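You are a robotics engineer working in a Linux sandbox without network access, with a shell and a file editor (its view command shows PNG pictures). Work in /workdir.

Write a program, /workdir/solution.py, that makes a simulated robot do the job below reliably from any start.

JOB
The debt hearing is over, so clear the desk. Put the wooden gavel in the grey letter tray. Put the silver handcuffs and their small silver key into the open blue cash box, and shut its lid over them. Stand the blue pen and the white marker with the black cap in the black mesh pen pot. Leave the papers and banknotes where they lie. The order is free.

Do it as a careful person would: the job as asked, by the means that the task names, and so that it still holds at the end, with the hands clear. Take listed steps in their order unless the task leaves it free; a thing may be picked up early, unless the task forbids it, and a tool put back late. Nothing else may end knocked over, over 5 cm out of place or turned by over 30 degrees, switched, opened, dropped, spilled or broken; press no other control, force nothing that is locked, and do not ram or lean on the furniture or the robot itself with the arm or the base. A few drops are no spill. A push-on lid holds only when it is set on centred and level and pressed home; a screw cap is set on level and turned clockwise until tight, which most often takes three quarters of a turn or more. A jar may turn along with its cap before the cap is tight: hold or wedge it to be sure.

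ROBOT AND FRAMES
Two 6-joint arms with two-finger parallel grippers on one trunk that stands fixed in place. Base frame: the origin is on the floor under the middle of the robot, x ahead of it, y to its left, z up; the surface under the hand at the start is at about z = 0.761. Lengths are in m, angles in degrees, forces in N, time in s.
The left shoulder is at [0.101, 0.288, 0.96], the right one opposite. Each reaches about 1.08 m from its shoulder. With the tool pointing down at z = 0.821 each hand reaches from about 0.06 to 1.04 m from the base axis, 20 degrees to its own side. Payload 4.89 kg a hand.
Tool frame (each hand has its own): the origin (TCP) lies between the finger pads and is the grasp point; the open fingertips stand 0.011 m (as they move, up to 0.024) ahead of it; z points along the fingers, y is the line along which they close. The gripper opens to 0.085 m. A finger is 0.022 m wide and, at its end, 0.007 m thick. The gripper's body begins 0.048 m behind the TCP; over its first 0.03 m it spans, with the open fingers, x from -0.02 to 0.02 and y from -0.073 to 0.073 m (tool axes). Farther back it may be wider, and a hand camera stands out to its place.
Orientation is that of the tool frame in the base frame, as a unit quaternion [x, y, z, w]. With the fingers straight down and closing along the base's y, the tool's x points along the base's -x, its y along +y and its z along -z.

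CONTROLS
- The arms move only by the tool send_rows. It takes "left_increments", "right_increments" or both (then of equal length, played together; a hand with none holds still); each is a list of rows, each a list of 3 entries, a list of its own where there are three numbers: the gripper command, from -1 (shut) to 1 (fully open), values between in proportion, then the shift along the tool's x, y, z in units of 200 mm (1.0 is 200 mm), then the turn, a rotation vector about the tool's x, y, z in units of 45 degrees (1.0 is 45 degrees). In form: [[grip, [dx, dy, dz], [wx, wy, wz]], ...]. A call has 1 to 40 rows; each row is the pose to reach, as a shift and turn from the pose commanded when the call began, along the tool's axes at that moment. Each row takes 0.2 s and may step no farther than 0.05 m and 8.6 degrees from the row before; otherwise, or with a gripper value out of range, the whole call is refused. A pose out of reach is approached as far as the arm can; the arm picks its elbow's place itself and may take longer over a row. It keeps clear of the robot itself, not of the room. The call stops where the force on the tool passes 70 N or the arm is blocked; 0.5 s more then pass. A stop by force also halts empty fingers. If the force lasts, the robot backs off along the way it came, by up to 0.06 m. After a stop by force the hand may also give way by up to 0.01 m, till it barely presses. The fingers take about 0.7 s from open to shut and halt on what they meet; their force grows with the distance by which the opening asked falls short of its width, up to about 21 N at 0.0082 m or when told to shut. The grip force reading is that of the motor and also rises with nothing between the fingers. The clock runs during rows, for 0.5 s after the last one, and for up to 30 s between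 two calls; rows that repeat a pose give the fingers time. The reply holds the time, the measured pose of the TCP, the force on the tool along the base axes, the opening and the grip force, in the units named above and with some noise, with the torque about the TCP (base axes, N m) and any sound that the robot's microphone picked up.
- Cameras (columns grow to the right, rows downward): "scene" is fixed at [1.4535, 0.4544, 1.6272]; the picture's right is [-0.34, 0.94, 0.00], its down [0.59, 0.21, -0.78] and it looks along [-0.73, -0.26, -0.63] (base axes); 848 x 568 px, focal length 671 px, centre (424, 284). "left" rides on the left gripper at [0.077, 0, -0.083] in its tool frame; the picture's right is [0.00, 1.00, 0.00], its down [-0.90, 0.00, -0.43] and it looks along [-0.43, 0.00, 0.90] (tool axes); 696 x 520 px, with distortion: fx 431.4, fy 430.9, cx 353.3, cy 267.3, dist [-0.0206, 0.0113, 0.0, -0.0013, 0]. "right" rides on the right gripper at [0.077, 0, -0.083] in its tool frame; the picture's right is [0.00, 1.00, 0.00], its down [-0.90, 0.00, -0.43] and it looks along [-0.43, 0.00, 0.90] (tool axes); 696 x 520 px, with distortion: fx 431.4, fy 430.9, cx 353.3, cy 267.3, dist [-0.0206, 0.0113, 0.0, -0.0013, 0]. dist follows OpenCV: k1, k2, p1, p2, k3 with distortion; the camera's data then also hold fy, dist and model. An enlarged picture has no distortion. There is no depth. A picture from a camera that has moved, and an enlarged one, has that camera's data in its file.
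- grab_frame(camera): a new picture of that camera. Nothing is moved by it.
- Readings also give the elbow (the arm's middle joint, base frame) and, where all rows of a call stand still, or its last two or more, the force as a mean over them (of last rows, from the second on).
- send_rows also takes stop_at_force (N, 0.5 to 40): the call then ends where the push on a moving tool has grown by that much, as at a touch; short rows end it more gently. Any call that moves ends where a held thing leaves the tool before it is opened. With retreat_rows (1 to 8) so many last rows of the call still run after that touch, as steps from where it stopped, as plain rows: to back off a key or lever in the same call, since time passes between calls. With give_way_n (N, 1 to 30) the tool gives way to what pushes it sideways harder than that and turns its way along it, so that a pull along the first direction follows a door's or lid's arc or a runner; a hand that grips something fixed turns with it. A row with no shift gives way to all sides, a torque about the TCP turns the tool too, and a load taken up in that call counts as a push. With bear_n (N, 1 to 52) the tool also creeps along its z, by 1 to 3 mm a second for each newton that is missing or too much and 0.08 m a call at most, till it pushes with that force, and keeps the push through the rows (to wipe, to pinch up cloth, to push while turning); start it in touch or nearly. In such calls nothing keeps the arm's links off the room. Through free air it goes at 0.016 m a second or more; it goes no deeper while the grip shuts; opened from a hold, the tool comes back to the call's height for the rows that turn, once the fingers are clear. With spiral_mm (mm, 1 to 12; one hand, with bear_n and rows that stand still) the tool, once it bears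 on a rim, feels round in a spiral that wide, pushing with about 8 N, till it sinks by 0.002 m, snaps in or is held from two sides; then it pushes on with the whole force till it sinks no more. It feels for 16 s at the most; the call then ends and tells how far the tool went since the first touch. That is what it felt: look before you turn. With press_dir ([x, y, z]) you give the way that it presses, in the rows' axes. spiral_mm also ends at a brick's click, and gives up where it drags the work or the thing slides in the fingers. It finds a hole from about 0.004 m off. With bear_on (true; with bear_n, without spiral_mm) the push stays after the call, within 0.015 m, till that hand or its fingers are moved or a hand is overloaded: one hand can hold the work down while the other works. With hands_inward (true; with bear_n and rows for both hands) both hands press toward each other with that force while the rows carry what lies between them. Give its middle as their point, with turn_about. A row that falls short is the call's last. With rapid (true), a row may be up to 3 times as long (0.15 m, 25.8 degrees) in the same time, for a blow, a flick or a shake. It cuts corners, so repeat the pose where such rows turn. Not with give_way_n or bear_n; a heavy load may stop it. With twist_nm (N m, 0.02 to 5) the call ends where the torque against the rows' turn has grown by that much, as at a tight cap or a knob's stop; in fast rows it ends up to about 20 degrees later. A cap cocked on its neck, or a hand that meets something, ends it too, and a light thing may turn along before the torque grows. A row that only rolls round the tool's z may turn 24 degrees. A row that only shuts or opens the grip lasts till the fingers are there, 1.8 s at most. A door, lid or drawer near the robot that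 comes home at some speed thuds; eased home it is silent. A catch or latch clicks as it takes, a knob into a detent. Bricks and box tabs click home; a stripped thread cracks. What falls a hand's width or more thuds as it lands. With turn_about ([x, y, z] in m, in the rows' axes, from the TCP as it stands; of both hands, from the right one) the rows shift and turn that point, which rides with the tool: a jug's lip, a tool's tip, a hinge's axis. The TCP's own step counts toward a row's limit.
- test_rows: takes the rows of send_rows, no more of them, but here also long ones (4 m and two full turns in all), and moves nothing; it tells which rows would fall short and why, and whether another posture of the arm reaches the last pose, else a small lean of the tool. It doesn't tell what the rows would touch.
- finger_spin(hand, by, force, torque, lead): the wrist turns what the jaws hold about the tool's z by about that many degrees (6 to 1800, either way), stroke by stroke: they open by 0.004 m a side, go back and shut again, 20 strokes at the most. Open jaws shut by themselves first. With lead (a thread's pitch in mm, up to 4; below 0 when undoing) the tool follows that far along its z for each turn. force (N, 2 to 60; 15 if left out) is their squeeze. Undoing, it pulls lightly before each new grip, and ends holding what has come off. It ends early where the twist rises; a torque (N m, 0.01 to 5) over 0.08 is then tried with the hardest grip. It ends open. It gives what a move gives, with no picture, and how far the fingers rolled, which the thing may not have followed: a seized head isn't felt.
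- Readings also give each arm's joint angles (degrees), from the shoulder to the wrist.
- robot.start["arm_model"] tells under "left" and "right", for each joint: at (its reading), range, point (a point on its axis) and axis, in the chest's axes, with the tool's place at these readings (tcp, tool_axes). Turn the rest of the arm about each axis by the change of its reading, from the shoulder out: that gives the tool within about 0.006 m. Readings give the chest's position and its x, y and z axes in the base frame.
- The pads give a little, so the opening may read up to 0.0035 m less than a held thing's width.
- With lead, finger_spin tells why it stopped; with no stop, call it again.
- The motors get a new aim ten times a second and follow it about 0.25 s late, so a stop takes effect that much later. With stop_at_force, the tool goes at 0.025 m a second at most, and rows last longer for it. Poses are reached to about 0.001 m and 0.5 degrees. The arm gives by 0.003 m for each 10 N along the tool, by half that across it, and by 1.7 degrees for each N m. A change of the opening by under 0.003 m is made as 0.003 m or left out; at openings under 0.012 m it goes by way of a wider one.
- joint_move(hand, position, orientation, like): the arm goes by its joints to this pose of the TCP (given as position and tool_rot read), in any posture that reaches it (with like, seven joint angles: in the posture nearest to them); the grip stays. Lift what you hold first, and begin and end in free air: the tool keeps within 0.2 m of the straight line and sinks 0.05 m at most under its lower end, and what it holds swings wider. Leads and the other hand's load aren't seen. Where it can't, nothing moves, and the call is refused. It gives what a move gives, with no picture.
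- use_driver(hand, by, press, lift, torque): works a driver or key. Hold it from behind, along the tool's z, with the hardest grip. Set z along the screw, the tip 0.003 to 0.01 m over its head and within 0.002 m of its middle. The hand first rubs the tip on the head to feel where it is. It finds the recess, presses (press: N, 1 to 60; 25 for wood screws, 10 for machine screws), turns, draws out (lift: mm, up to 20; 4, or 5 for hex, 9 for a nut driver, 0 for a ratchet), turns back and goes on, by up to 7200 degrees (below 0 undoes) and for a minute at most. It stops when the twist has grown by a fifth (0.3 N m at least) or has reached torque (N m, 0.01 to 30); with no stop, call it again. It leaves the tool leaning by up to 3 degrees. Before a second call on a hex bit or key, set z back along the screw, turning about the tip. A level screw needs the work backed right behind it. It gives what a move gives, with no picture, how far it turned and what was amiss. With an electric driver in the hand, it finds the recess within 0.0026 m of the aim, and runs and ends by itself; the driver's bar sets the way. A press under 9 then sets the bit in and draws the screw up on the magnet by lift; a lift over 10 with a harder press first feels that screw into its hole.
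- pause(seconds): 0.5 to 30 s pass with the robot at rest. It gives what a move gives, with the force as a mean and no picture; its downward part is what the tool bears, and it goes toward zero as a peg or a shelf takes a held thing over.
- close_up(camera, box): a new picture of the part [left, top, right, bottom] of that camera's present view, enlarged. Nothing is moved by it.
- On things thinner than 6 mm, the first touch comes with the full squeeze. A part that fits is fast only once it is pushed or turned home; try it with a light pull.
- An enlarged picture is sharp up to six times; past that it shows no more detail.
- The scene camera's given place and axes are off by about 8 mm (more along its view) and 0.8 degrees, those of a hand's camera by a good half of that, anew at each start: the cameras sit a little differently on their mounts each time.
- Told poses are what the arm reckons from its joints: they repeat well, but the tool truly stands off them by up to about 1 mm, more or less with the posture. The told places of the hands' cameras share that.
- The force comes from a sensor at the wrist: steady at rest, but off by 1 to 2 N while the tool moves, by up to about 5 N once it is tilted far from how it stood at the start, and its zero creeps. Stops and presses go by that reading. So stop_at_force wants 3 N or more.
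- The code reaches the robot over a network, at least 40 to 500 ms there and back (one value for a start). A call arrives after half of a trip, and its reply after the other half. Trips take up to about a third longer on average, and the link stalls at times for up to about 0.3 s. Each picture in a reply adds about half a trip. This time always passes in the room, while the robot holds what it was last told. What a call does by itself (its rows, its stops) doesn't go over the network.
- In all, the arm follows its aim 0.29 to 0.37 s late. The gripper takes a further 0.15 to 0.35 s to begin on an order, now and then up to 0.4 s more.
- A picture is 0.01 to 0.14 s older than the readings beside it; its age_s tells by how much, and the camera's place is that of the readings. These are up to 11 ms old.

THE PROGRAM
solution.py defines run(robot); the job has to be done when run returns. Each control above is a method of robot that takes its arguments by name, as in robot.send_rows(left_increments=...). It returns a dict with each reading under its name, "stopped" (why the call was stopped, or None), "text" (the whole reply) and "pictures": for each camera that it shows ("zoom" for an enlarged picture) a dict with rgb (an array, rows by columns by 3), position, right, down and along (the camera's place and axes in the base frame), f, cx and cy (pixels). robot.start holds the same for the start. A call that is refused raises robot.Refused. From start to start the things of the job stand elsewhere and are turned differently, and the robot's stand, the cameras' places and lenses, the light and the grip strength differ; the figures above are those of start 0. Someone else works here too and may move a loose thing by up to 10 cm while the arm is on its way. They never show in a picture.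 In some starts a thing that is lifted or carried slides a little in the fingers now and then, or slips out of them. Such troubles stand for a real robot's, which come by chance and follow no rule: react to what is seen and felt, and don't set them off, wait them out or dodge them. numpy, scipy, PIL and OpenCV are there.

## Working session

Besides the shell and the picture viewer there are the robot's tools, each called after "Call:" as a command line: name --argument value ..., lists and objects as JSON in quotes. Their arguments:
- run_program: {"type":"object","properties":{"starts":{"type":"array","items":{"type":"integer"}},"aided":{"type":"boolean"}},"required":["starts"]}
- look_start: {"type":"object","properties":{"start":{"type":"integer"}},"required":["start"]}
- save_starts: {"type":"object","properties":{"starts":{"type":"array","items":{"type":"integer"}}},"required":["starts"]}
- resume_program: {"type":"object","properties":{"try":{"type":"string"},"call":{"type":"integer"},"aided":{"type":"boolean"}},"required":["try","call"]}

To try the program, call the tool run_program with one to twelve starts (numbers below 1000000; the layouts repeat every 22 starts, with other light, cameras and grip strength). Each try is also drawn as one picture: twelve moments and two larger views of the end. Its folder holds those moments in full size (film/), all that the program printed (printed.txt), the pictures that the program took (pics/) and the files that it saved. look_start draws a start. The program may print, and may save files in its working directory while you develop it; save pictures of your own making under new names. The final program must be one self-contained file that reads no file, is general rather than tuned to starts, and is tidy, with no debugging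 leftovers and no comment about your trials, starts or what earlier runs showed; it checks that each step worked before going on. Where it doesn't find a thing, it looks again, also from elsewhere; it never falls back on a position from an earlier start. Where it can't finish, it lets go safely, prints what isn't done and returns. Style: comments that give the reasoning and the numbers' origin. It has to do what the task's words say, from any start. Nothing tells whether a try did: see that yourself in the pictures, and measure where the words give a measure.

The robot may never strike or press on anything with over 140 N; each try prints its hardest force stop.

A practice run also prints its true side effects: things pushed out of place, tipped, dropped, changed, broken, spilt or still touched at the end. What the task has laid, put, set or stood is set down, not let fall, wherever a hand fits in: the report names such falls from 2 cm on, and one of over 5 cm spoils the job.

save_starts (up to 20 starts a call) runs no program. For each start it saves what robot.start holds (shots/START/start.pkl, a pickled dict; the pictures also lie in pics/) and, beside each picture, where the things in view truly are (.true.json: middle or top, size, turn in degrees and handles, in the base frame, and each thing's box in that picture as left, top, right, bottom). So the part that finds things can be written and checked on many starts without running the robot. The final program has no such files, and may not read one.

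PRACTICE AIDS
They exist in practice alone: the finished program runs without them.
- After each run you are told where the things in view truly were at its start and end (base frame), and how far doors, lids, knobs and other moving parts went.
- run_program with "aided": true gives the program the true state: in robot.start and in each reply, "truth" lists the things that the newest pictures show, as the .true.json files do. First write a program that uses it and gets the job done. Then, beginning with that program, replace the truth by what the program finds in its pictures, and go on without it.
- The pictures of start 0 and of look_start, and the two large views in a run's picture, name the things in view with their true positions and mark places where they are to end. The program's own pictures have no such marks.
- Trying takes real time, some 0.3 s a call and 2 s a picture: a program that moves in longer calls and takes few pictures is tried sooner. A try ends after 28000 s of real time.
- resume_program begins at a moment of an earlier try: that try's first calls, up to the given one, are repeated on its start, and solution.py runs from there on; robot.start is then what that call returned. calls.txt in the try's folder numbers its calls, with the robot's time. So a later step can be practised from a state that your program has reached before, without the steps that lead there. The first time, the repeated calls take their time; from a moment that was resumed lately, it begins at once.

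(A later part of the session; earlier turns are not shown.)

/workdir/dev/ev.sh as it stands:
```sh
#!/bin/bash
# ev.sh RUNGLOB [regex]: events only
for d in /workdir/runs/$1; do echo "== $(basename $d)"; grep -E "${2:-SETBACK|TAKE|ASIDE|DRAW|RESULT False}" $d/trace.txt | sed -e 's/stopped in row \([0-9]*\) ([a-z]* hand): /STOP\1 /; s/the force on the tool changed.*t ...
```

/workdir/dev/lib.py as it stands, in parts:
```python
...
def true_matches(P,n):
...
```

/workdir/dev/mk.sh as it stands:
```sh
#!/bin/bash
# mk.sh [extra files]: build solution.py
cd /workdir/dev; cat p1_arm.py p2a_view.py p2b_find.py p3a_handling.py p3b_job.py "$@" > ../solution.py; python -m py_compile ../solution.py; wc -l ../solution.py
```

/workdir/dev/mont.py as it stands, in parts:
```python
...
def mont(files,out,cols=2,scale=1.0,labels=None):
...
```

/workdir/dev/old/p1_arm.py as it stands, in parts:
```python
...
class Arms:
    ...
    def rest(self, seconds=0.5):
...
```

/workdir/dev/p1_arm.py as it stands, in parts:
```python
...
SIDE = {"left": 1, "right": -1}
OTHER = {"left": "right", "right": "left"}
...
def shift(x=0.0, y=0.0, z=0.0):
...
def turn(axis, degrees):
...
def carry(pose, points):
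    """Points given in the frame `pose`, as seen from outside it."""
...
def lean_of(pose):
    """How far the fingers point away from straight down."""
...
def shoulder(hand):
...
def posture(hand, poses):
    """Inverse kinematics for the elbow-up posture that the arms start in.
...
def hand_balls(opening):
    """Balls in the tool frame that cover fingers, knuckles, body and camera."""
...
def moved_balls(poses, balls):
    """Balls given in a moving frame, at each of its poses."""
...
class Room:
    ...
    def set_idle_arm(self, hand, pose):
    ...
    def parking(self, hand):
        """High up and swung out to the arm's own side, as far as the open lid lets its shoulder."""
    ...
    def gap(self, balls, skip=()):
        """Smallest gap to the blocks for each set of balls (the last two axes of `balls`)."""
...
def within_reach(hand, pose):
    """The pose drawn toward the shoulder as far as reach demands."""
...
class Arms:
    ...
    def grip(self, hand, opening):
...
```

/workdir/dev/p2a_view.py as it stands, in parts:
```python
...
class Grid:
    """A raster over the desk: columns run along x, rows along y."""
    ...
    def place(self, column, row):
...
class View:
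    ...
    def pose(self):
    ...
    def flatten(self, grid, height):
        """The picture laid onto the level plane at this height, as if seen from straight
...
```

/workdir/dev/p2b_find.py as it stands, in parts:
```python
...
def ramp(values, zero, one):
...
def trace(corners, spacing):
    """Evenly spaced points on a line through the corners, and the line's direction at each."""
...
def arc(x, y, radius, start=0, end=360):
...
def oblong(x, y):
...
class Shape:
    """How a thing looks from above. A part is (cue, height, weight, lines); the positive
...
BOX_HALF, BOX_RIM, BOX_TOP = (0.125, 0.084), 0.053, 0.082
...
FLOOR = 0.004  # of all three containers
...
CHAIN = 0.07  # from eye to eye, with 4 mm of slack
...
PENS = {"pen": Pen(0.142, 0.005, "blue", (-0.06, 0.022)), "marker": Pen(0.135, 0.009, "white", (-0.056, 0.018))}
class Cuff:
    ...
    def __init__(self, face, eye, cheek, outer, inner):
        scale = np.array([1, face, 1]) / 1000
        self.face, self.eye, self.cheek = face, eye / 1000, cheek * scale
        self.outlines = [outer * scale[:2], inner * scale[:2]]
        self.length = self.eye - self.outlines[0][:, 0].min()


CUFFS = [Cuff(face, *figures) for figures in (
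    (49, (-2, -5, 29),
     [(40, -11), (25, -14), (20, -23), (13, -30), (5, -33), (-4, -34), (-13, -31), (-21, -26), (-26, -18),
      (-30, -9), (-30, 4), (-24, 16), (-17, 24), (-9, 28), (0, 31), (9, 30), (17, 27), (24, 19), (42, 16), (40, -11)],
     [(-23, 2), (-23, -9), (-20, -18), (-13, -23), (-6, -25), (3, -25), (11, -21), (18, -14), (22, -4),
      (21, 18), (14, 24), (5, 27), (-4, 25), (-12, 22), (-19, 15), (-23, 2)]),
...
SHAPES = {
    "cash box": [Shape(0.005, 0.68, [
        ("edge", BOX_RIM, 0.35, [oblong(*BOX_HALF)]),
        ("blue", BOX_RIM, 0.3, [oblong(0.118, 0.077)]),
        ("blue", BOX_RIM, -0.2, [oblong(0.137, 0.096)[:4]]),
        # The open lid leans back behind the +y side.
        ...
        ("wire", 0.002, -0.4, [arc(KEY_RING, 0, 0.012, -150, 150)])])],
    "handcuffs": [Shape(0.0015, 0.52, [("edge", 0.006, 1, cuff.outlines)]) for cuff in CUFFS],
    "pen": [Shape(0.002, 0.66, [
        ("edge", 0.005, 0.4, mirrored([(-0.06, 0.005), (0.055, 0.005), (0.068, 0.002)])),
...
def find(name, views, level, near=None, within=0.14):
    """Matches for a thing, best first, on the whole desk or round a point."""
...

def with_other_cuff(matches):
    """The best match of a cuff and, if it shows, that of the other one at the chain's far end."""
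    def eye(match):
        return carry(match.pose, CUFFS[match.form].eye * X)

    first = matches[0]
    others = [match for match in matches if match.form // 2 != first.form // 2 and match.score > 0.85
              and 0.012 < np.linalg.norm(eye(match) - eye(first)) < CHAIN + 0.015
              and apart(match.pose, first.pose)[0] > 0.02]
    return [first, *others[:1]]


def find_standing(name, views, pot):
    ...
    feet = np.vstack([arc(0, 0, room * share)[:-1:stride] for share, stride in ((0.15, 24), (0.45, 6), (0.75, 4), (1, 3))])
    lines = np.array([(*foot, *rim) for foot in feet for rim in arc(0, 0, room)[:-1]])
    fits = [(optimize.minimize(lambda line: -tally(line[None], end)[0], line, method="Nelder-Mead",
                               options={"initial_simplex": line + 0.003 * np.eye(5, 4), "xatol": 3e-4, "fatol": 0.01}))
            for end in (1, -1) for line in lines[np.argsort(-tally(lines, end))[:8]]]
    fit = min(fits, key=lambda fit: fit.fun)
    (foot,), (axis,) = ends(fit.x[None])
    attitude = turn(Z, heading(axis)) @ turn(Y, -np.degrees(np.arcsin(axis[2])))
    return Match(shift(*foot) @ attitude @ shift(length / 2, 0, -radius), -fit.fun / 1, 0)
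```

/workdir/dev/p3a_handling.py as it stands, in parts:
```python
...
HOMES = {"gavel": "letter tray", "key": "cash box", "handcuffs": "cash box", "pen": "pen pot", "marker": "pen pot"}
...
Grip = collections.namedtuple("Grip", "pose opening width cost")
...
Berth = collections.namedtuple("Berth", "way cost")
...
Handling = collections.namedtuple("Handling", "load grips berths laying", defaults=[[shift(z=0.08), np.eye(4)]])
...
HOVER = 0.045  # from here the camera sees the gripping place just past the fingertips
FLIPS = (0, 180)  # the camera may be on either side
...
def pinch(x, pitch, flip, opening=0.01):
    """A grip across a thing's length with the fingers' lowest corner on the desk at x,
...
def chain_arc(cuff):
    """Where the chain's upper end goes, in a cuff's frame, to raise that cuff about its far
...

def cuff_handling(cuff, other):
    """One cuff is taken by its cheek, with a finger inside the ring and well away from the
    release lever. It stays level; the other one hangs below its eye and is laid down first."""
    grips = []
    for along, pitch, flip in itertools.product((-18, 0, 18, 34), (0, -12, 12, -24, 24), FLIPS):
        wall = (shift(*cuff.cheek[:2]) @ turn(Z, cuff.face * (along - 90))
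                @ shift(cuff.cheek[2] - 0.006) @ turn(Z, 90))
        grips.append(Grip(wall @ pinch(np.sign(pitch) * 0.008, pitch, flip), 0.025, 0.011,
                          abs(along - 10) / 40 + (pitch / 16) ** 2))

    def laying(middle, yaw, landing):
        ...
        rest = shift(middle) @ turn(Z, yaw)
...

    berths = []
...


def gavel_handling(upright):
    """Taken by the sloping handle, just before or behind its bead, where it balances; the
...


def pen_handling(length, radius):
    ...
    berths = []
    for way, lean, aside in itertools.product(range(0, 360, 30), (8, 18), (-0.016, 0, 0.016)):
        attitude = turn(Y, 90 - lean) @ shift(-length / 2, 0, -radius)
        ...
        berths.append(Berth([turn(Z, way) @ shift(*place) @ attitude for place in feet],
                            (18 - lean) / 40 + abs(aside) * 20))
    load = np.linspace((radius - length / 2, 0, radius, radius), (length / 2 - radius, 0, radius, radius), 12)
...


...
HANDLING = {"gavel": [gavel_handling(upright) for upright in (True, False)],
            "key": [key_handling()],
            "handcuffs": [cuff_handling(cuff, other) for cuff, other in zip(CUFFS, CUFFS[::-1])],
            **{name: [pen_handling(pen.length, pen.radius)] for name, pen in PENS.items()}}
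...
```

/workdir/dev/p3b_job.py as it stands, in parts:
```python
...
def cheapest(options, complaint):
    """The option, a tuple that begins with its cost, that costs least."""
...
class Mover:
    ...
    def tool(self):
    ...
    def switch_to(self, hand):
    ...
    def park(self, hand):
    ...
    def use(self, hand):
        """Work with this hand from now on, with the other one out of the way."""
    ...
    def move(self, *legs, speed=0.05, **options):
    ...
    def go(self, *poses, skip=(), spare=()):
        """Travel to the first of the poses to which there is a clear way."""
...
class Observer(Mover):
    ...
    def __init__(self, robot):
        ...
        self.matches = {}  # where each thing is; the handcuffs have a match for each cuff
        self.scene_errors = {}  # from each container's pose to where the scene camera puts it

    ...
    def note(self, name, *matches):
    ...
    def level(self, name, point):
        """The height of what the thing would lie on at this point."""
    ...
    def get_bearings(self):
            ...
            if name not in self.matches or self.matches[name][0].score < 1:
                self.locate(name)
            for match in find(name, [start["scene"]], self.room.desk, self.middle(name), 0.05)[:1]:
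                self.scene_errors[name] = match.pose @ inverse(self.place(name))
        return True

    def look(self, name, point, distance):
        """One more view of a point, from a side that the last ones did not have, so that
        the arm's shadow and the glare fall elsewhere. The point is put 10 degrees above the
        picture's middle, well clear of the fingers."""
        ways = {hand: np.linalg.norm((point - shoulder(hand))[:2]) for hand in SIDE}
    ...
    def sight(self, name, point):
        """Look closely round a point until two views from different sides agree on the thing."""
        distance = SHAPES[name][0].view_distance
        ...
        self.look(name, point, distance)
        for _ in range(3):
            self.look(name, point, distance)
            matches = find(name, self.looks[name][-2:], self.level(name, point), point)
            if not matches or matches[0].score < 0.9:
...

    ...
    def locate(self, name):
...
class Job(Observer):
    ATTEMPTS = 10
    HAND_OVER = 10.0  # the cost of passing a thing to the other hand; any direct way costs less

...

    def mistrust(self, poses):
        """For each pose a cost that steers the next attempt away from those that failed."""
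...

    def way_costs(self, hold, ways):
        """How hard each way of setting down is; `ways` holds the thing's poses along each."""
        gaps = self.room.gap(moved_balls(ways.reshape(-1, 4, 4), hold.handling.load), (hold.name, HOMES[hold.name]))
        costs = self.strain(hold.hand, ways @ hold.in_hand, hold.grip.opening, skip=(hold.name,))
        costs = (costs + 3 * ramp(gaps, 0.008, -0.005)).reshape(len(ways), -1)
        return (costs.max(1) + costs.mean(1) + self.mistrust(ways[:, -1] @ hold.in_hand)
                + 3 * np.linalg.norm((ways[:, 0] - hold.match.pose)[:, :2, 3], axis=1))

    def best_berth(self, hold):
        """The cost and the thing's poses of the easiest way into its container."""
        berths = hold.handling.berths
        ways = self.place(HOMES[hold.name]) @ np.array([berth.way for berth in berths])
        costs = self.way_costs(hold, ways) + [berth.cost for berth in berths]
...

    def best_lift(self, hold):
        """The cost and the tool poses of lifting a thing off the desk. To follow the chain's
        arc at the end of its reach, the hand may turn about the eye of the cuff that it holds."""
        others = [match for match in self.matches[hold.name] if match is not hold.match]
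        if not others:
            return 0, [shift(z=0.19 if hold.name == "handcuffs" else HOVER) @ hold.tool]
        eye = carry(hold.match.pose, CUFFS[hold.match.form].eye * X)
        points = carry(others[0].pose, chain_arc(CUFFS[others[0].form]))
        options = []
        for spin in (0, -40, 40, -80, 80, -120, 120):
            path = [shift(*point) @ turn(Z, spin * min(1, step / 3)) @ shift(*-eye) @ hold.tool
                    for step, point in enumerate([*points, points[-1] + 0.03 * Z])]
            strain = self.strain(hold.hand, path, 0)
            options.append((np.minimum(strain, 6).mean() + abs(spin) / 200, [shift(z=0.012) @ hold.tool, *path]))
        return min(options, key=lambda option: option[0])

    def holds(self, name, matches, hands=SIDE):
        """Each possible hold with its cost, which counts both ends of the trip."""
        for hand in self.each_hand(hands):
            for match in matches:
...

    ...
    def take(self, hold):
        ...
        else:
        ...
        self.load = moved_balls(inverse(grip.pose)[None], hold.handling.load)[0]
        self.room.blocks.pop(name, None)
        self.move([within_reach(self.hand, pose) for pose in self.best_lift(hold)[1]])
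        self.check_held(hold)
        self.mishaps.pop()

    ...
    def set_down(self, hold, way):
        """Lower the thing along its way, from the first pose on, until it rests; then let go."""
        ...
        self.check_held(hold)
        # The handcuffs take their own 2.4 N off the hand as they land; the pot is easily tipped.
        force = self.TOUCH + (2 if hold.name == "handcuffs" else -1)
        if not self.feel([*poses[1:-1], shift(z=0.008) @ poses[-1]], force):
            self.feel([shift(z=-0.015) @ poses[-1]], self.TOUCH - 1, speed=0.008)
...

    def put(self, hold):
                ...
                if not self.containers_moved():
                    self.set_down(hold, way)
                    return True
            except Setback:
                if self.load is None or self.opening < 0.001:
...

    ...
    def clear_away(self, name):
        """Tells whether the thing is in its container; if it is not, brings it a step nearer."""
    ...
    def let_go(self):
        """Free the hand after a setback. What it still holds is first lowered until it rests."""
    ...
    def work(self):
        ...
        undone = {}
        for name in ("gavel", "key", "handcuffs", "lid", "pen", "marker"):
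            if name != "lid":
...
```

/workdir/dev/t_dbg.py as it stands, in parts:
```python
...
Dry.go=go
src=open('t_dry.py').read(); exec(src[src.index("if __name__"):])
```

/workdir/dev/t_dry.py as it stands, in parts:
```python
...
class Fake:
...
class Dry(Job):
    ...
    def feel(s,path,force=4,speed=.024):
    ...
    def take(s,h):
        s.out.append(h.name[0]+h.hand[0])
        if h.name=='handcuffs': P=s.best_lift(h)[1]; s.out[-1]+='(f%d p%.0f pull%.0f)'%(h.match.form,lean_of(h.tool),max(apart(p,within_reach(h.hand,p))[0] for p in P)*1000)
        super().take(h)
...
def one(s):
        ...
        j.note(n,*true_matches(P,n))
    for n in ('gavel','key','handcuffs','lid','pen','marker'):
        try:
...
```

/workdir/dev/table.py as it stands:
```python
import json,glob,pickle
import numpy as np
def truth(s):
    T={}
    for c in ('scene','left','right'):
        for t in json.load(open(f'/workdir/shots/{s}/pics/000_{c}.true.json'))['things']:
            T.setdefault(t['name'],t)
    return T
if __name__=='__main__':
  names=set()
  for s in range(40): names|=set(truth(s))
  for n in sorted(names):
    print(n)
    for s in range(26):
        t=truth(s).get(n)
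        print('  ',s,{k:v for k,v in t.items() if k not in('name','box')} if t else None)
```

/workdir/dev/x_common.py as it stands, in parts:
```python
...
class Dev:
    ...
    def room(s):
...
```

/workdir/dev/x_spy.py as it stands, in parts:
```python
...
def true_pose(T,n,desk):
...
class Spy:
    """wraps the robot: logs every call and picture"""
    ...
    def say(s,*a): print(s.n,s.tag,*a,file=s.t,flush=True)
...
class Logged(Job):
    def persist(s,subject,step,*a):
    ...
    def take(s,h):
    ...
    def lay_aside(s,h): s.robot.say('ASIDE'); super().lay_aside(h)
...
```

```bash
cd /workdir/dev && python - <<'EOF'
s=open('p2b_find.py').read()
s=s.replace("-fit.fun / 1, 0)","-fit.fun / 0.45, 0)")
s=s.replace('''        self.length = self.eye - self.outlines[0][:, 0].min()
''','''        self.length = self.eye - self.outlines[0][:, 0].min()
        self.steel = [arc(*self.cheek[:2], self.cheek[2] - 0.0035, -160 * face, -30 * face),
                      np.add(oblong(0.004, 0.006), (self.eye - 0.017, 0.003 * face))]
''')
s=s.replace('''    "handcuffs": [Shape(0.0015, 0.52, [("edge", 0.006, 1, cuff.outlines)]) for cuff in CUFFS],
''','''    "handcuffs": [Shape(0.0015, 0.49, [
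        ("edge", 0.006, 1, cuff.outlines),
        ("blue", 0.006, -0.2, cuff.steel),
        ("wood", 0.006, -0.2, cuff.steel)]) for cuff in CUFFS],
''')
open('p2b_find.py','w').write(s)

s=open('p3a_handling.py').read()
a=s.index('def cuff_handling'); b=s.index('def gavel_handling')
s=s[:a]+'''def cuff_grip(cuff, along, pitch, roll, flip):
    wall = (shift(*cuff.cheek[:2], 0.0125 * abs(np.sin(np.radians(roll)))) @ turn(Z, cuff.face * (along - 90))
            @ shift(cuff.cheek[2] - 0.006) @ turn(Z, 90 * cuff.face))
    return Grip(wall @ turn(X, roll) @ pinch(0.008 * np.sign(pitch), pitch, flip), 0.022, 0.011,
                abs(along - 10) / 40 + np.hypot(pitch, roll) / 3)


def cuff_handling(cuff, other):
    """One cuff is taken by its cheek, with a finger inside the ring and well away from the
    release lever. It stays level; the other one hangs below its eye and is laid down first.
    Only upright fingers grip the whole height of the cheek, so the hand leans no more than
    reach demands, and never away from the eye: that way the load twists the cuff out."""
    leans = [(0, 0), (12, 0), (22, 0), (0, -10), (0, 10), (0, -18), (0, 18), (12, -10), (12, 10)]
    grips = [cuff_grip(cuff, along, *lean, flip) for along in (-18, 10, 34) for lean in leans for flip in FLIPS]

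    def laying(landing, eye, yaw):
        """The held cuff's poses from where the hanging one lands, at x = `landing`, to its rest."""
        eyes = [*carry(shift(landing + other.length - other.eye), chain_arc(other)[::-1]), (*eye, 0.03), (*eye, 0)]
        return [shift(*point) @ turn(Z, yaw) @ shift(-cuff.eye) for point in eyes]

    # Stretched out they are longer than the box, so the held cuff is folded back beside the chain.
    berths = []
    for end, yaw in itertools.product(FLIPS, range(-90, 91, 30)):
        eye = (0.076, 0.038 * np.sin(np.radians(yaw)))
        way = [shift(0, -0.005, FLOOR) @ turn(Z, end) @ pose for pose in laying(-0.07, eye, yaw)]
        above = shift(z=BOX_RIM + 0.035) @ way[0]
        berths += [Berth([shift(*outward) @ above, above, *way], abs(abs(yaw) - 70) / 120)
                   for outward in (-0.13 * Y, carry(turn(Z, end), -0.1 * X))]
    load = [(0, 0, 0.034, 0.034), (cuff.eye, 0, -0.05, 0.015), (cuff.eye, 0, 0.01 - CHAIN - other.length, 0.04)]
    way = laying(-0.15, (0.015, 0), 0)
    return Handling(np.array(load), grips, berths, [shift(z=0.07) @ way[0], *way])


'''+s[b:]
s=s.replace("(8, 18), (-0.016, 0, 0.016))","(8, 18), (-0.02, 0, 0.02))")
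open('p3a_handling.py','w').write(s)

s=open('p3b_job.py').read()
a=s.index('    def best_lift'); b=s.index('    def holds')
s=s[:a]+'''    def best_lift(self, hold):
        """The cost and the tool poses of lifting a thing off the desk. To follow the chain's
        arc at the end of its reach, the hand may lean outward about the held cuff's eye."""
        if hold.name != "handcuffs":
            return 0, [shift(z=HOVER) @ hold.tool]
        eye = eye_of(hold.match)
        points = eye + np.outer(np.linspace(CHAIN, 0.165, 5), Z)
        for other in self.matches[hold.name]:
            if other is not hold.match:
                points = carry(other.pose, chain_arc(CUFFS[other.form]))
        axis, options = np.cross(eye - shoulder(hold.hand), Z), []
        for lean in (0, 12, 24, 36):
            path = [shift(*point) @ turn(axis, min(lean, 18 + 9 * step)) @ shift(*-eye) @ hold.tool
                    for step, point in enumerate([*points, points[-1] + 0.03 * Z])]
            strain = np.minimum(self.strain(hold.hand, path, 0), 6)
            options.append((strain.mean() + lean / 60, [shift(z=0.012) @ hold.tool, *path]))
        return min(options, key=lambda option: option[0])

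'''+s[b:]
s=s.replace('''        for _ in range(3):
            self.look(name, point, distance)
            matches = find(name, self.looks[name][-2:], self.level(name, point), point)''','''        for count in (2, 3, 4):
            self.look(name, point, distance)
            matches = find(name, self.looks[name][-count:], self.level(name, point), point)''')
s=s.replace("until two views from different sides agree","until views from different sides agree")
s=s.replace('''        self.locate(name)
        ends = [''','''        try:
            self.locate(name)
        except Setback:
            if name not in self.laid:
                raise
            return True  # it was felt to rest in its container, and it is nowhere else
        if name == "handcuffs" and name not in self.laid and len(self.matches[name]) < 2:
            return False  # after a slip, the cuff that does not show may hang outside the wall
        ends = [''')
s=s.replace('''        self.scene_errors = {}  # from''','''        self.laid = set()  # the things that were held until they rested in their containers
        self.scene_errors = {}  # from''')
s=s.replace('''        self.room.blocks.pop(name, None)
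''','''        self.room.blocks.pop(name, None)
        self.laid.discard(name)
''')
s=s.replace('''                    self.set_down(hold, way)
                    return True''','''                    self.set_down(hold, way)
                    self.laid.add(hold.name)
                    return True''')
s=s.replace('''        # The handcuffs take their own 2.4 N off the hand as they land; the pot is easily tipped.
        force = self.TOUCH + (2 if hold.name == "handcuffs" else -1)
        if not self.feel([*poses[1:-1], shift(z=0.008) @ poses[-1]], force):''','''        force, guarded = self.TOUCH - 1, poses[1:-1]  # the pot is easily tipped
        if hold.name == "handcuffs":  # they take their own 2.4 N off the hand as they land
            self.move(poses[1:-2], speed=0.08)  # so far the hand stays above the rim
            force, guarded = self.TOUCH + 2, poses[-2:-1]
        if not self.feel([*guarded, shift(z=0.008) @ poses[-1]], force):''')
s=s.replace('"lid", "pen", "marker"','"lid", "marker", "pen"')
open('p3b_job.py','w').write(s)

s=open('p2b_find.py').read()
s=s.replace('''def with_other_cuff(matches):
    """The best match of a cuff and, if it shows, that of the other one at the chain's far end."""
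    def eye(match):
        return carry(match.pose, CUFFS[match.form].eye * X)

''','''def eye_of(match):
    return carry(match.pose, CUFFS[match.form].eye * X)


def with_other_cuff(matches):
    """The best match of a cuff and, if it shows, that of the other one at the chain's far end."""
''').replace("eye(match) - eye(first)","eye_of(match) - eye_of(first)").replace("0.012 < np.linalg.norm(eye_of(match) - eye_of(first)) < CHAIN + 0.015","CHAIN / 2 < np.linalg.norm(eye_of(match) - eye_of(first)) < CHAIN + 0.02")
open('p2b_find.py','w').write(s)
s=open('t_dry.py').read()
s=s.replace("'lid','pen','marker'","'lid','marker','pen'").replace("'(f%d p%.0f pull%.0f)'%(h.match.form,lean_of(h.tool),","'(f%d p%.0f>%.0f pull%.0f)'%(h.match.form,lean_of(h.tool),lean_of(P[-1]),")
open('t_dry.py','w').write(s)
EOF
time python t_dry.py 0 0
```

```text
0 gl kr hl(f2 p0>24 pull0) Ll mr pr > pl 412s 21s
1 gl > gr kl hl(f2 p0>24 pull0) Ll mr pl > pl > pl > pl > 555s 57s
2 gl kr hl(f2 p0>12 pull0) Ll mr pl > pl > pl > pl > 509s 45s
3 gr kr hl(f2 p0>0 pull80) Ll mr pr 349s 11s
4 gl kl hl(f2 p0>12 pull0) Ll mr pr > pl > pl > pl > 511s 45s
5 gl kr hl(f2 p0>12 pull0) Ll ml pr > pl > pl > pl > 505s 40s
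6 gl kl hl(f2 p0>12 pull0) Ll mr pr > pl > pl > pl > 545s 40s
7 gr kl hl(f2 p0>0 pull120) Ll mr pr > pr > pr > pr > 449s 40s
8 gr kr hr(f2 p0>24 pull0) Ll mr pr > pl > pl > pl > 518s 38s
9 gr kr hr(f2 p0>12 pull0) Lr mr pr > pl > pl > pl > 471s 38s
10 gr kl hl(f2 p0>0 pull60) Ll mr pr > pl > pl > pl > 508s 43s
11 gr kr hr(f0 p0>0 pull150) Ll mr pr > pl > pl > pl > 527s 40s
12 gr kr hl(f2 p10>10 pull100) Ll mr pr > pr > pr > pr > 445s 40s
13 gl kl hl(f2 p10>22 pull0) Ll ml pr > pr > pr > pr > 505s 39s
14 gr kr hl(f2 p10>10 pull30) Ll mr pr > pl > pl > pl > 505s 46s
15 gr kr hl(f2 p10>10 pull120) Ll mr pr > pl > pl > pl > 471s 44s
16 gr kr hr(f2 p0>12 pull0) Ll mr pr > pl > pl > pl > 511s 46s
17 gr kl hl(f2 p0>0 pull60) Ll mr pr 353s 14s
18 gr kl hl(f2 p0>0 pull90) Ll mr pr > pl > pl > pl > 502s 45s
19 gl kr hl(f0 p0>0 pull0) Ll mr pr > pl > pl > pl > 500s 40s
20 gr kr > kl hl(f2 p0>12 pull0) Ll mr pr > pl > pl > pl > 531s 55s
21 gl kl hl(f2 p0>24 pull0) Ll mr pr > pl > pl > pl > 513s 49s
real	7m28.322s
user	14m17.637s
sys	0m10.203s
```

```bash
cd /workdir/dev && cat > t_dbg.py <<'EOF'
from t_dry import *
np.set_printoptions(precision=2,suppress=True,linewidth=150)
def setup(s):
    j=Dry(Fake(pickle.load(open(f'/workdir/shots/{s}/start.pkl','rb')))); T=truth(s); j.out=[]
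    if s+22<40: T={**truth(s+22),**T}
    for n in SHAPES:
        if n!='gavel': j.note(n,*true_matches(true_pose(T,n,.761),n))
    return j
if __name__=='__main__':
  for s in range(22):
    j=setup(s); M=j.matches['handcuffs']
    print(s,[m.pose[:2,3] for m in M],[[round(float(np.linalg.norm((m.pose@HANDLING['handcuffs'][m.form].grips[18].pose)[:2,3]-shoulder(h)[:2])),3) for m in M] for h in SIDE])
  j=setup(7); c,h=min(j.holds('handcuffs',j.matches['handcuffs']),key=lambda o:o[0]); j.switch_to(h.hand); j.room.set_idle_arm(OTHER[h.hand],j.room.parking(OTHER[h.hand]))
  eye=eye_of(h.match); o=j.matches['handcuffs'][0]; pts=carry(o.pose,chain_arc(CUFFS[o.form])); axis=np.cross(eye-shoulder(h.hand),Z)
  for lean in (24,36):
    path=[shift(*p)@turn(axis,min(lean,18+9*i))@shift(*-eye)@h.tool for i,p in enumerate(pts)]
    print(posture(h.hand,path)[0],j.strain(h.hand,path,0))
  j=setup(2); j.park('left'); j.park('right'); j.clear_away('marker'); print(j.place('marker'),j.place('pen pot')[:3,3])
  for c,h in j.holds('pen',j.matches['pen']): print(h.hand,round(c,1),end='; ')
EOF
python t_dbg.py | sed 's/array//g'
```

```text
0 [([0.91, 0.07]), ([0.89, 0.18])] [[0.904, 0.846], [0.988, 1.016]]
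1 [([ 0.9, -0. ]), ([0.88, 0.11])] [[0.925, 0.862], [0.945, 0.969]]
2 [([0.87, 0.03]), ([0.86, 0.14])] [[0.878, 0.822], [0.934, 0.969]]
3 [([ 0.89, -0.05]), ([0.86, 0.05])] [[0.931, 0.857], [0.905, 0.918]]
4 [([ 0.84, -0.03]), ([0.83, 0.08])] [[0.887, 0.826], [0.88, 0.913]]
5 [([ 0.87, -0.01]), ([0.84, 0.1 ])] [[0.896, 0.826], [0.91, 0.93]]
6 [([0.86, 0.03]), ([0.84, 0.14])] [[0.871, 0.81], [0.922, 0.952]]
7 [([ 0.89, -0.09]), ([0.88, 0.02])] [[0.957, 0.896], [0.896, 0.924]]
8 [([ 0.9, -0.2]), ([ 0.89, -0.09])] [[1.023, 0.955], [0.868, 0.885]]
9 [([ 0.85, -0.18]), ([ 0.85, -0.07])] [[0.973, 0.904], [0.834, 0.854]]
10 [([ 0.84, -0.07]), ([0.83, 0.04])] [[0.902, 0.84], [0.862, 0.893]]
11 [([ 0.85, -0.02]), ([0.84, 0.09])] [[0.887, 0.824], [0.897, 0.926]]
12 [([ 0.91, -0.14]), ([ 0.89, -0.03])] [[0.995, 0.926], [0.892, 0.908]]
13 [([0.95, 0.05]), ([0.93, 0.16])] [[0.941, 0.885], [1.011, 1.039]]
14 [([ 0.85, -0.1 ]), ([0.84, 0.02])] [[0.924, 0.86], [0.86, 0.888]]
15 [([ 0.88, -0.22]), ([ 0.88, -0.11])] [[1.022, 0.953], [0.844, 0.861]]
16 [([ 0.84, -0.22]), ([ 0.83, -0.11])] [[0.986, 0.914], [0.808, 0.824]]
17 [([ 0.84, -0.08]), ([0.83, 0.03])] [[0.905, 0.841], [0.859, 0.888]]
18 [([ 0.84, -0.14]), ([ 0.83, -0.03])] [[0.941, 0.871], [0.832, 0.853]]
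19 [([0.85, 0.04]), ([0.84, 0.15])] [[0.862, 0.802], [0.924, 0.956]]
20 [([0.87, 0.  ]), ([0.84, 0.11])] [[0.889, 0.822], [0.915, 0.938]]
21 [([ 0.89, -0.02]), ([0.87, 0.09])] [[0.917, 0.851], [0.922, 0.945]]
[[-19.88  59.91  48.06  72.25  -3.03 -51.25]
 [-19.25  56.56  51.69  66.36  -4.25 -51.04]
 [-18.59  58.77  43.55  66.4   -4.51 -50.43]
 [-17.91  62.84  33.83  66.45  -4.78 -49.81]
 [-17.38  67.67  23.83  66.5   -5.   -49.32]] [0.   0.   0.   0.24 0.62]
[[-19.88  59.91  48.06  72.25  -3.03 -51.25]
 [-19.09  55.53  55.4   63.4   -4.81 -51.13]
 [-17.92  54.94  58.23  54.58  -6.92 -51.03]
 [-17.22  57.51  51.35  54.65  -7.32 -50.45]
 [-16.67  60.39  45.25  54.71  -7.64 -50.  ]] [0. 0. 0. 0. 0.]
[[ 0.   -1.    0.    0.34]
 [ 0.14  0.    0.99 -0.03]
 [-0.99  0.    0.14  0.83]
 [ 0.    0.    0.    1.  ]] [ 0.34 -0.02  0.76]
left 10.3; left 10.6; left 10.0; left 10.3; left 12.5; left 12.7; right 10.8; right 10.3; right 10.0; right 10.3; right 10.8; right 10.0; right 10.5; 
```

```bash
cd /workdir/dev && python - <<'EOF'
s=open('p3b_job.py').read()
a=s.index('    def way_costs'); b=s.index('    def best_berth')
s=s[:a]+'''    def way_costs(self, hold, ways):
        """How hard each way of setting down is; `ways` holds the thing's poses along each.
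        A pen that already stands in the pot gives way, so it may be brushed if need be."""
        poses = ways.reshape(-1, 4, 4)
        balls = np.hstack([moved_balls(poses, hold.handling.load),
                           moved_balls(poses @ hold.in_hand, hand_balls(hold.grip.opening))])
        costs = (self.strain(hold.hand, poses @ hold.in_hand, hold.grip.opening, skip=(hold.name, *PENS))
                 + 3 * ramp(self.room.gap(balls, (hold.name, HOMES[hold.name])), 0.012, -0.008)).reshape(len(ways), -1)
        return (costs.max(1) + costs.mean(1) + self.mistrust(ways[:, -1] @ hold.in_hand)
                + 3 * np.linalg.norm((ways[:, 0] - hold.match.pose)[:, :2, 3], axis=1))

'''+s[b:]
s=s.replace("HAND_OVER = 10.0","HAND_OVER = 14.0")
open('p3b_job.py','w').write(s)
s=open('p3a_handling.py').read()
s=s.replace("(18 - lean) / 40 + abs(aside) * 20","(18 - lean) / 10 + abs(aside) * 20")
open('p3a_handling.py','w').write(s)
s=open('t_dry.py').read()
s=s.replace("if h.name=='handcuffs': P=","s.use(h.hand)\n        if h.name=='handcuffs': P=")
open('t_dry.py','w').write(s)
EOF
cat > x8.py <<'EOF'
def run(robot):
    global SPY
    SPY=R=Spy(robot); j=Logged(R); j.persist('survey',j.get_bearings); j.persist('gavel',j.clear_away,'gavel')
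    rng=np.random.default_rng(int(j.room.desk*1e6)); full=[h.grips[:] for h in HANDLING['handcuffs']]
    V=[None]+[(f,)+v for v in [(10,12,0),(10,22,0),(10,0,-10),(10,0,10),(10,0,-18),(10,0,18),(-18,0,0),(34,0,0)] for f in (0,1)]
    for v in V:
        R.tag='cuff'
        try:
            j.mishaps.clear(); j.locate('handcuffs'); M=j.matches['handcuffs']
            for c,h,g in zip(CUFFS,HANDLING['handcuffs'],full): h.grips[:]=[cuff_grip(c,*v[1:],fl) for fl in FLIPS] if v else g
            pick=[m for m in M if not v or m.form//2==v[0]] or M
            hold=cheapest(j.holds('handcuffs',pick),'none')[1]
            W=[]; j.check_held=lambda h: W.append(round(j.opening*1000,1))
            j.take(hold); T=j.tool; j.go(within_reach(j.hand,shift(.62-T[0,3],0,.06)@T)); T=j.tool
            j.move([shift(y=.08)@T],[shift(x=-.06)@T],[T],speed=.16); W.append(round(j.opening*1000,1))
            j.lay_aside(hold); print(v,len(M),hold.match.form,W)
        except (Setback,R.Refused) as e:
            print(v,W,str(e)[-75:-50]); R.say('SETBACK',e)
            if j.load is not None: j.matches['handcuffs']=[hold.match._replace(pose=shift(*j.tool[:2,3],j.room.desk))]
            j.let_go()
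EOF
./mk.sh x_spy.py x8.py; (python t_dry.py 0 0 > dry0.txt 2>&1 &)
```

```text
1743 ../solution.py
```

Call:
run_program --starts '[2,19,4]' --aided true

```text
start 2: the program ran to its end; ended at 1201 s after 577 calls; force stops 0; side effects: handcuffs was dropped, not set down; handcuffs was let fall 18 cm into its place; picture: runs/016_start2/film.png
truly, at the start (base frame, m): gavel middle [0.958, 0.049, 0.789], turned -115.0 degrees; tray top [0.355, -0.27, 0.769], turned -172.0 degrees; handcuffs middle [0.849, 0.133, 0.769], turned -92.0 degrees; cash box middle [0.571, 0.358, 0.791], turned 82.0 degrees; handcuff key middle [0.353, 0.239, 0.766], turned 92.0 degrees; cash box lid middle [0.443, 0.376, 0.899], turned to 105.0 degrees (shut 0.0, open 105.0); pen middle [0.727, -0.254, 0.77], turned 171.0 degrees; pen pot middle [0.336, -0.021, 0.814], turned 0.0 degrees; marker pen middle [0.76, -0.174, 0.774], turned -170.0 degrees; highlighter middle [0.79, 0.383, 0.773], turned -17.0 degrees; calculator middle [0.844, 0.491, 0.775], turned -100.0 degrees; ruler middle [0.715, 0.695, 0.766], turned -91.0 degrees
truly, at the end (base frame, m): gavel middle [0.353, -0.273, 0.792], turned -111.0 degrees; tray top [0.355, -0.27, 0.769], turned -172.0 degrees; handcuffs middle [0.496, 0.033, 0.776], turned -128.0 degrees; cash box middle [0.571, 0.358, 0.791], turned 82.0 degrees; handcuff key middle [0.347, 0.254, 0.766], turned 48.0 degrees; cash box lid middle [0.443, 0.376, 0.899], turned to 105.0 degrees (shut 0.0, open 105.0); pen middle [0.727, -0.254, 0.77], turned 171.0 degrees; pen pot middle [0.336, -0.021, 0.814], turned 0.0 degrees; marker pen middle [0.76, -0.174, 0.774], turned -170.0 degrees; left release lever middle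 [0.476, 0.045, 0.78], slid to -0.0 (shut 0.0, open 0.003); chain swivel middle [0.452, 0.022, 0.785], turned to -508.9 degrees (shut 0.0, open 180.0); chain link middle [0.457, 0.029, 0.779], turned to 100.0 degrees (shut 0.0, open 100.0); right cuff middle [0.483, 0.043, 0.768], turned to -245.7 degrees (shut 0.0, open 180.0); left cuff bow middle [0.509, 0.023, 0.774], turned to 0.0 degrees (shut 0.0, open 110.0); chain link middle [0.47, 0.028, 0.773], turned to -26.1 degrees (shut 0.0, open 100.0); right release lever middle [0.501, 0.028, 0.768], slid to -0.0 (shut 0.0, open 0.003)
truly, parts that move: cash box lid turns from 0 (shut) to 105 (open) degrees: 105 at the start, 105 to 105 on the way, 105 at the end; chain swivel turns from 0 (shut) to 180 (open) degrees: -5.5 at the start, -508.9 to -5.5 on the way, -508.9 at the end; chain link turns from 0 (shut) to 100 (open) degrees: 2.7 at the start, 2.7 to 2.7 on the way, 2.7 at the end; chain link turns from 0 (shut) to 100 (open) degrees: -2 at the start, -2 to -2 on the way, -2 at the end; chain link turns from 0 (shut) to 100 (open) degrees: 1.8 at the start, 1.8 to 1.9 on the way, 1.9 at the end; left cuff bow turns from 0 (shut) to 110 (open) degrees: 0 at the start, 0 to 0 on the way, 0 at the end; right cuff turns from 0 (shut) to 180 (open) degrees: -1 at the start, -412.5 to 135.2 on the way, -245.7 at the end; chain swivel turns from 0 (shut) to 180 (open) degrees: -5.5 at the start, -5.5 to -5.5 on the way, -5.5 at the end
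None 2 2 [10.9, 10.9, 10.9, 10.9]
(0, 10, 12, 0) [12.9] ): the held thing left th
(1, 10, 12, 0) [12.9] ): the held thing left th
(0, 10, 22, 0) 2 0 [13.3, 13.3, 12.9, 12.9]
(1, 10, 22, 0) 2 3 [8.5, 8.5, 8.5, 8.5]
(0, 10, 0, -10) 1 1 [0.0, 0.0, 0.0, 0.0]
(1, 10, 0, -10) [0.0] ): the held thing left th
(0, 10, 0, 10) 1 3 [9.9, 9.9, 9.9, 9.9]
(1, 10, 0, 10) [] t
(0, 10, 0, -18) 1 3 [11.6, 11.6, 11.6, 11.2]
(1, 10, 0, -18) [8.5, 8.2, 8.2, 0.0] ): the held thing left th
(0, 10, 0, 18) 1 0 [0.0, 0.0, 0.0, 0.0]
(1, 10, 0, 18) 1 0 [0.0, 0.0, 0.0, 0.0]
(0, -18, 0, 0) 1 2 [10.9, 10.9, 10.9, 10.9]
(1, -18, 0, 0) [11.9, 10.9, 10.9, 10.9] 
(0, 34, 0, 0) [11.9, 11.9, 11.9, 11.9] ): the held thing left th
(1, 34, 0, 0) [] t

start 19: the program ran to its end; ended at 2687 s after 1393 calls; force stops 0; side effects: none; picture: runs/016_start19/film.png
truly, at the start (base frame, m): gavel middle [0.944, 0.059, 0.781], turned -112.0 degrees; tray top [0.434, -0.283, 0.761], turned -64.0 degrees; handcuffs middle [0.831, 0.138, 0.762], turned -89.0 degrees; cash box middle [0.491, 0.268, 0.784], turned -51.0 degrees; handcuff key middle [0.245, 0.056, 0.759], turned 148.0 degrees; cash box lid middle [0.592, 0.35, 0.891], turned to 105.0 degrees (shut 0.0, open 105.0); pen middle [0.8, -0.3, 0.762], turned 7.0 degrees; pen pot middle [0.332, 0.037, 0.806], turned -8.0 degrees; marker pen middle [0.736, -0.248, 0.766], turned 9.0 degrees; letter tray middle [0.434, -0.283, 0.79], turned -64.0 degrees
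truly, at the end (base frame, m): gavel middle [0.434, -0.283, 0.785], turned -126.0 degrees; tray top [0.434, -0.283, 0.761], turned -64.0 degrees; handcuffs middle [0.723, -0.059, 0.765], turned 10.0 degrees; cash box middle [0.491, 0.268, 0.784], turned -51.0 degrees; handcuff key middle [0.245, 0.056, 0.759], turned 148.0 degrees; cash box lid middle [0.592, 0.35, 0.891], turned to 105.0 degrees (shut 0.0, open 105.0); pen middle [0.8, -0.3, 0.762], turned 7.0 degrees; pen pot middle [0.332, 0.037, 0.806], turned -8.0 degrees; marker pen middle [0.736, -0.248, 0.766], turned 9.0 degrees; note checker switch middle [1.115, 0.45, 0.849], turned to -12.0 degrees (shut -12.0, open 12.0); usb stick middle [0.91, 0.407, 0.762], turned -49.0 degrees; note checker middle [1.098, 0.52, 0.801], turned -89.0 degrees; banknote middle [0.938, 0.232, 0.758], its own corners [[0.938, 0.317, 0.757], [0.877, 0.173, 0.758], [0.937, 0.148, 0.758], [0.998, 0.291, 0.758]], 100% lying open; calculator middle [0.808, 0.495, 0.767], turned -97.0 degrees; banknote middle [0.898, 0.216, 0.758], its own corners [[0.852, 0.287, 0.757], [0.879, 0.134, 0.758], [0.944, 0.146, 0.759], [0.917, 0.299, 0.758]], 100% lying open; banknote middle [0.892, 0.212, 0.758], its own corners [[0.841, 0.28, 0.757], [0.878, 0.128, 0.758], [0.942, 0.144, 0.759], [0.905, 0.295, 0.758]], 100% lying open
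truly, parts that move: cash box lid turns from 0 (shut) to 105 (open) degrees: 105 at the start, 105 to 105 on the way, 105 at the end; chain swivel turns from 0 (shut) to 180 (open) degrees: -5.5 at the start, -5.5 to -5.5 on the way, -5.5 at the end; left release lever slides from 0 (shut) to 3 (open) mm: -0 at the start, -0 to -0 on the way, -0 at the end; chain link turns from 0 (shut) to 100 (open) degrees: 2.7 at the start, 2.7 to 2.8 on the way, 2.8 at the end; chain link turns from 0 (shut) to 100 (open) degrees: -2 at the start, -2 to -2 on the way, -2 at the end; chain link turns from 0 (shut) to 100 (open) degrees: 1.8 at the start, 1.8 to 1.9 on the way, 1.9 at the end; left cuff bow turns from 0 (shut) to 110 (open) degrees: 0 at the start, -0.1 to 0.1 on the way, 0 at the end; chain swivel turns from 0 (shut) to 100 (open) degrees: 2.2 at the start, 2.2 to 2.2 on the way, 2.2 at the end
None 2 0 [12.9, 12.9, 12.9, 12.9]
(0, 10, 12, 0) 2 0 [13.3, 12.9, 12.9, 12.9]
(1, 10, 12, 0) 2 2 [9.9, 9.9, 9.9, 9.9]
(0, 10, 22, 0) [] t
(1, 10, 22, 0) 2 2 [8.7, 8.7, 8.7, 8.7]
(0, 10, 0, -10) [] t
(1, 10, 0, -10) 2 2 [9.9, 9.9, 9.9, 9.9]
(0, 10, 0, 10) [9.9, 9.9, 9.9, 9.9] 
(1, 10, 0, 10) [9.9, 9.9, 9.9, 9.9] 
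(0, 10, 0, -18) [9.9, 9.9, 9.9, 9.9] 
(1, 10, 0, -18) [9.9, 9.9, 9.9, 9.9] 
(0, 10, 0, 18) [9.9, 9.9, 9.9, 9.9] 
(1, 10, 0, 18) [9.9, 9.9, 9.9, 9.9] 
(0, -18, 0, 0) [9.9, 9.9, 9.9, 9.9] 
(1, -18, 0, 0) [9.9, 9.9, 9.9, 9.9] 
(0, 34, 0, 0) [9.9, 9.9, 9.9, 9.9] 
(1, 34, 0, 0) [9.9, 9.9, 9.9, 9.9]

start 4: the program ran to its end; ended at 1641 s after 898 calls; force stops 0; side effects: none; picture: runs/016_start4/film.png
truly, at the start (base frame, m): gavel middle [0.934, -0.02, 0.782], turned -116.0 degrees; tray top [0.361, -0.342, 0.762], turned -25.0 degrees; handcuffs middle [0.827, 0.066, 0.763], turned -93.0 degrees; cash box middle [0.497, 0.507, 0.784], turned -80.0 degrees; handcuff key middle [0.503, 0.083, 0.76], turned -157.0 degrees; cash box lid middle [0.625, 0.53, 0.892], turned to 105.0 degrees (shut 0.0, open 105.0); pen middle [0.695, -0.228, 0.763], turned -4.0 degrees; pen pot middle [0.476, -0.07, 0.807], turned -31.0 degrees; marker pen middle [0.636, -0.343, 0.767], turned -94.0 degrees
truly, at the end (base frame, m): gavel middle [0.361, -0.341, 0.786], turned -144.0 degrees; tray top [0.361, -0.342, 0.762], turned -25.0 degrees; handcuffs middle [0.438, 0.184, 0.767], turned 65.0 degrees; cash box middle [0.497, 0.507, 0.784], turned -80.0 degrees; handcuff key middle [0.536, 0.179, 0.76], turned -99.0 degrees; cash box lid middle [0.625, 0.53, 0.892], turned to 105.0 degrees (shut 0.0, open 105.0); pen middle [0.695, -0.228, 0.763], turned -4.0 degrees; pen pot middle [0.476, -0.07, 0.807], turned -31.0 degrees; marker pen middle [0.636, -0.343, 0.767], turned -94.0 degrees; left release lever middle [0.461, 0.177, 0.77], slid to -0.0 (shut 0.0, open 0.003); chain link middle [0.471, 0.167, 0.768], turned to -10.4 degrees (shut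 0.0, open 100.0); right release lever middle [0.448, 0.177, 0.762], slid to -0.0 (shut 0.0, open 0.003); left cuff bow middle [0.425, 0.189, 0.766], turned to -5.8 degrees (shut 0.0, open 110.0); chain swivel middle [0.463, 0.161, 0.762], turned to 37.1 degrees (shut 0.0, open 100.0); chain swivel middle [0.478, 0.205, 0.773], turned to -638.5 degrees (shut 0.0, open 180.0); right cuff middle [0.457, 0.198, 0.762], turned to -306.1 degrees (shut 0.0, open 180.0)
truly, parts that move: cash box lid turns from 0 (shut) to 105 (open) degrees: 105 at the start, 105 to 105 on the way, 105 at the end; left cuff bow turns from 0 (shut) to 110 (open) degrees: 0 at the start, -5.8 to 0.1 on the way, -5.8 at the end; chain swivel turns from 0 (shut) to 180 (open) degrees: -5.5 at the start, -653.3 to -5.5 on the way, -643.6 at the end; chain link turns from 0 (shut) to 100 (open) degrees: 2.7 at the start, -66.3 to 2.7 on the way, -10.4 at the end; left release lever slides from 0 (shut) to 3 (open) mm: -0 at the start, -0 to -0 on the way, -0 at the end; chain swivel turns from 0 (shut) to 100 (open) degrees: 2.2 at the start, -12.8 to 100 on the way, 36.9 at the end; chain link turns from 0 (shut) to 100 (open) degrees: 1.8 at the start, 1.8 to 1.9 on the way, 1.9 at the end; right cuff bow turns from 0 (shut) to 110 (open) degrees: 0 at the start, -2 to 0 on the way, -1.9 at the end
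None 2 2 [10.1, 10.1, 10.1, 10.1]
(0, 10, 12, 0) [12.9] ): the held thing left th
(1, 10, 12, 0) [10.1] ): the held thing left th
(0, 10, 22, 0) [10.4] ): the held thing left th
(1, 10, 22, 0) [8.4, 8.1] ): the held thing left th
(0, 10, 0, -10) [0.0] ): the held thing left th
(1, 10, 0, -10) [10.4, 8.4, 8.4, 8.4] ): the held thing left th
(0, 10, 0, 10) [] t
(1, 10, 0, 10) 2 2 [10.1, 10.1, 10.1, 10.1]
(0, 10, 0, -18) [] t
(1, 10, 0, -18) [] t
(0, 10, 0, 18) [] t
(1, 10, 0, 18) [] 
(0, -18, 0, 0) [] t
(1, -18, 0, 0) [] t
(0, 34, 0, 0) [] t
(1, 34, 0, 0) [] t
```

```bash
cd /workdir/dev && cat dry0.txt | cut -c1-70 | paste - - ; cat > t_take.py <<'EOF'
from lib import *
import re
# t_take.py RUN first last : last look before each TAKE of the handcuffs, with the match drawn in
ims=[];lab=[]
for a in sys.argv[1:]:
    run,lo,hi=a.split(':'); L,z=load(run); L=[l for l in L if 'view' in l]
    T=[l for l in open('/workdir/runs/'+run+'/trace.txt') if 'TAKE handcuffs' in l][int(lo):int(hi)]
    for t in T:
        n=int(t.split()[0]); x,y,yaw,s,f=map(float,re.search(r'\((\S+) (\S+) y(\S+) s(\S+) f(\d)',t).groups())
        v=[l for l in L if l['n']<=n][-1]['view']; g=Grid((x-.1,y-.1),(x+.1,y+.1),.0007); im=v.flatten(g,z+.006)[0].astype(np.uint8)[...,::-1].copy()
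        P=shift(x,y)@turn(Z,yaw)
        for o in CUFFS[int(f)].outlines: cv2.polylines(im,[((carry(P,np.c_[o,0*o[:,0]])[:,:2]-g.low)/g.step).astype(np.int32)],False,(0,255,0),1)
        ims.append(im); lab.append('%s %d s%.2f f%d'%(run[9:],n,s,f))
mont(ims,'/workdir/dev/m1.png',5,.9,lab)
EOF
python t_take.py 016_start2:1:9 016_start4:1:7 016_start19:1:7;  ./ev.sh 016_start19 'SETBACK' 100 | head -8
```

```text
0 gl kr hl(f2 p0>24 pull0) Ll mr pr 357s 11s	1 gl > gr kl hl(f2 p0>24 pull0) Ll mr pr 381s 23s
2 gl kr hl(f2 p0>12 pull0) Ll mr pr 333s 12s	3 gr kr hl(f2 p0>24 pull0) Ll mr pr 345s 13s
4 gl kl hl(f2 p0>12 pull0) Ll mr pr 356s 16s	5 gl kr hl(f2 p0>12 pull0) Ll mr pr 341s 15s
6 gl kl hl(f2 p0>12 pull0) Ll mr pr 379s 15s	7 gr kl hl(f2 p0>36 pull0) Ll mr pr 353s 14s
8 gr kr hr(f2 p0>24 pull0) Ll mr pr 360s 12s	9 gr kr hr(f2 p0>12 pull0) Lr mr pr 313s 13s
10 gr kl hl(f2 p0>24 pull0) Ll mr pr 357s 15s	11 gr kr hr(f0 p0>36 pull0) Ll mr pr 374s 29s
12 gr kr hl(f2 p10>33 pull0) Ll mr pr 341s 36s	13 gl kl hl(f2 p10>22 pull0) Ll ml pr 369s 50s
14 gr kr hl(f2 p10>22 pull0) Ll mr pr 355s 59s	15 gr kr hl(f2 p10>46 pull0) Ll mr pr 328s 34s
16 gr kr hr(f2 p0>12 pull0) Ll mr pr 352s 19s	17 gr kl hl(f2 p0>24 pull0) Ll mr pr 350s 14s
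18 gr kl hl(f2 p0>24 pull0) Ll mr pr 349s 14s	19 gl kr hl(f0 p0>0 pull0) Ll mr pr 352s 13s
20 gr kr > kl hl(f2 p0>12 pull0) Ll mr pr 380s 20s	21 gl kl hl(f2 p0>24 pull0) Ll mr pr 353s 16s
== 016_start19
198 cuff SETBACK the fingers did not come down on the desk beside it
306 cuff SETBACK the fingers did not come down on the desk beside it
432 cuff SETBACK no sign of the handcuffs on the desk
528 cuff SETBACK no sign of the handcuffs on the desk
637 cuff SETBACK no sign of the handcuffs on the desk
755 cuff SETBACK no sign of the handcuffs on the desk
861 cuff SETBACK no sign of the handcuffs on the desk
```

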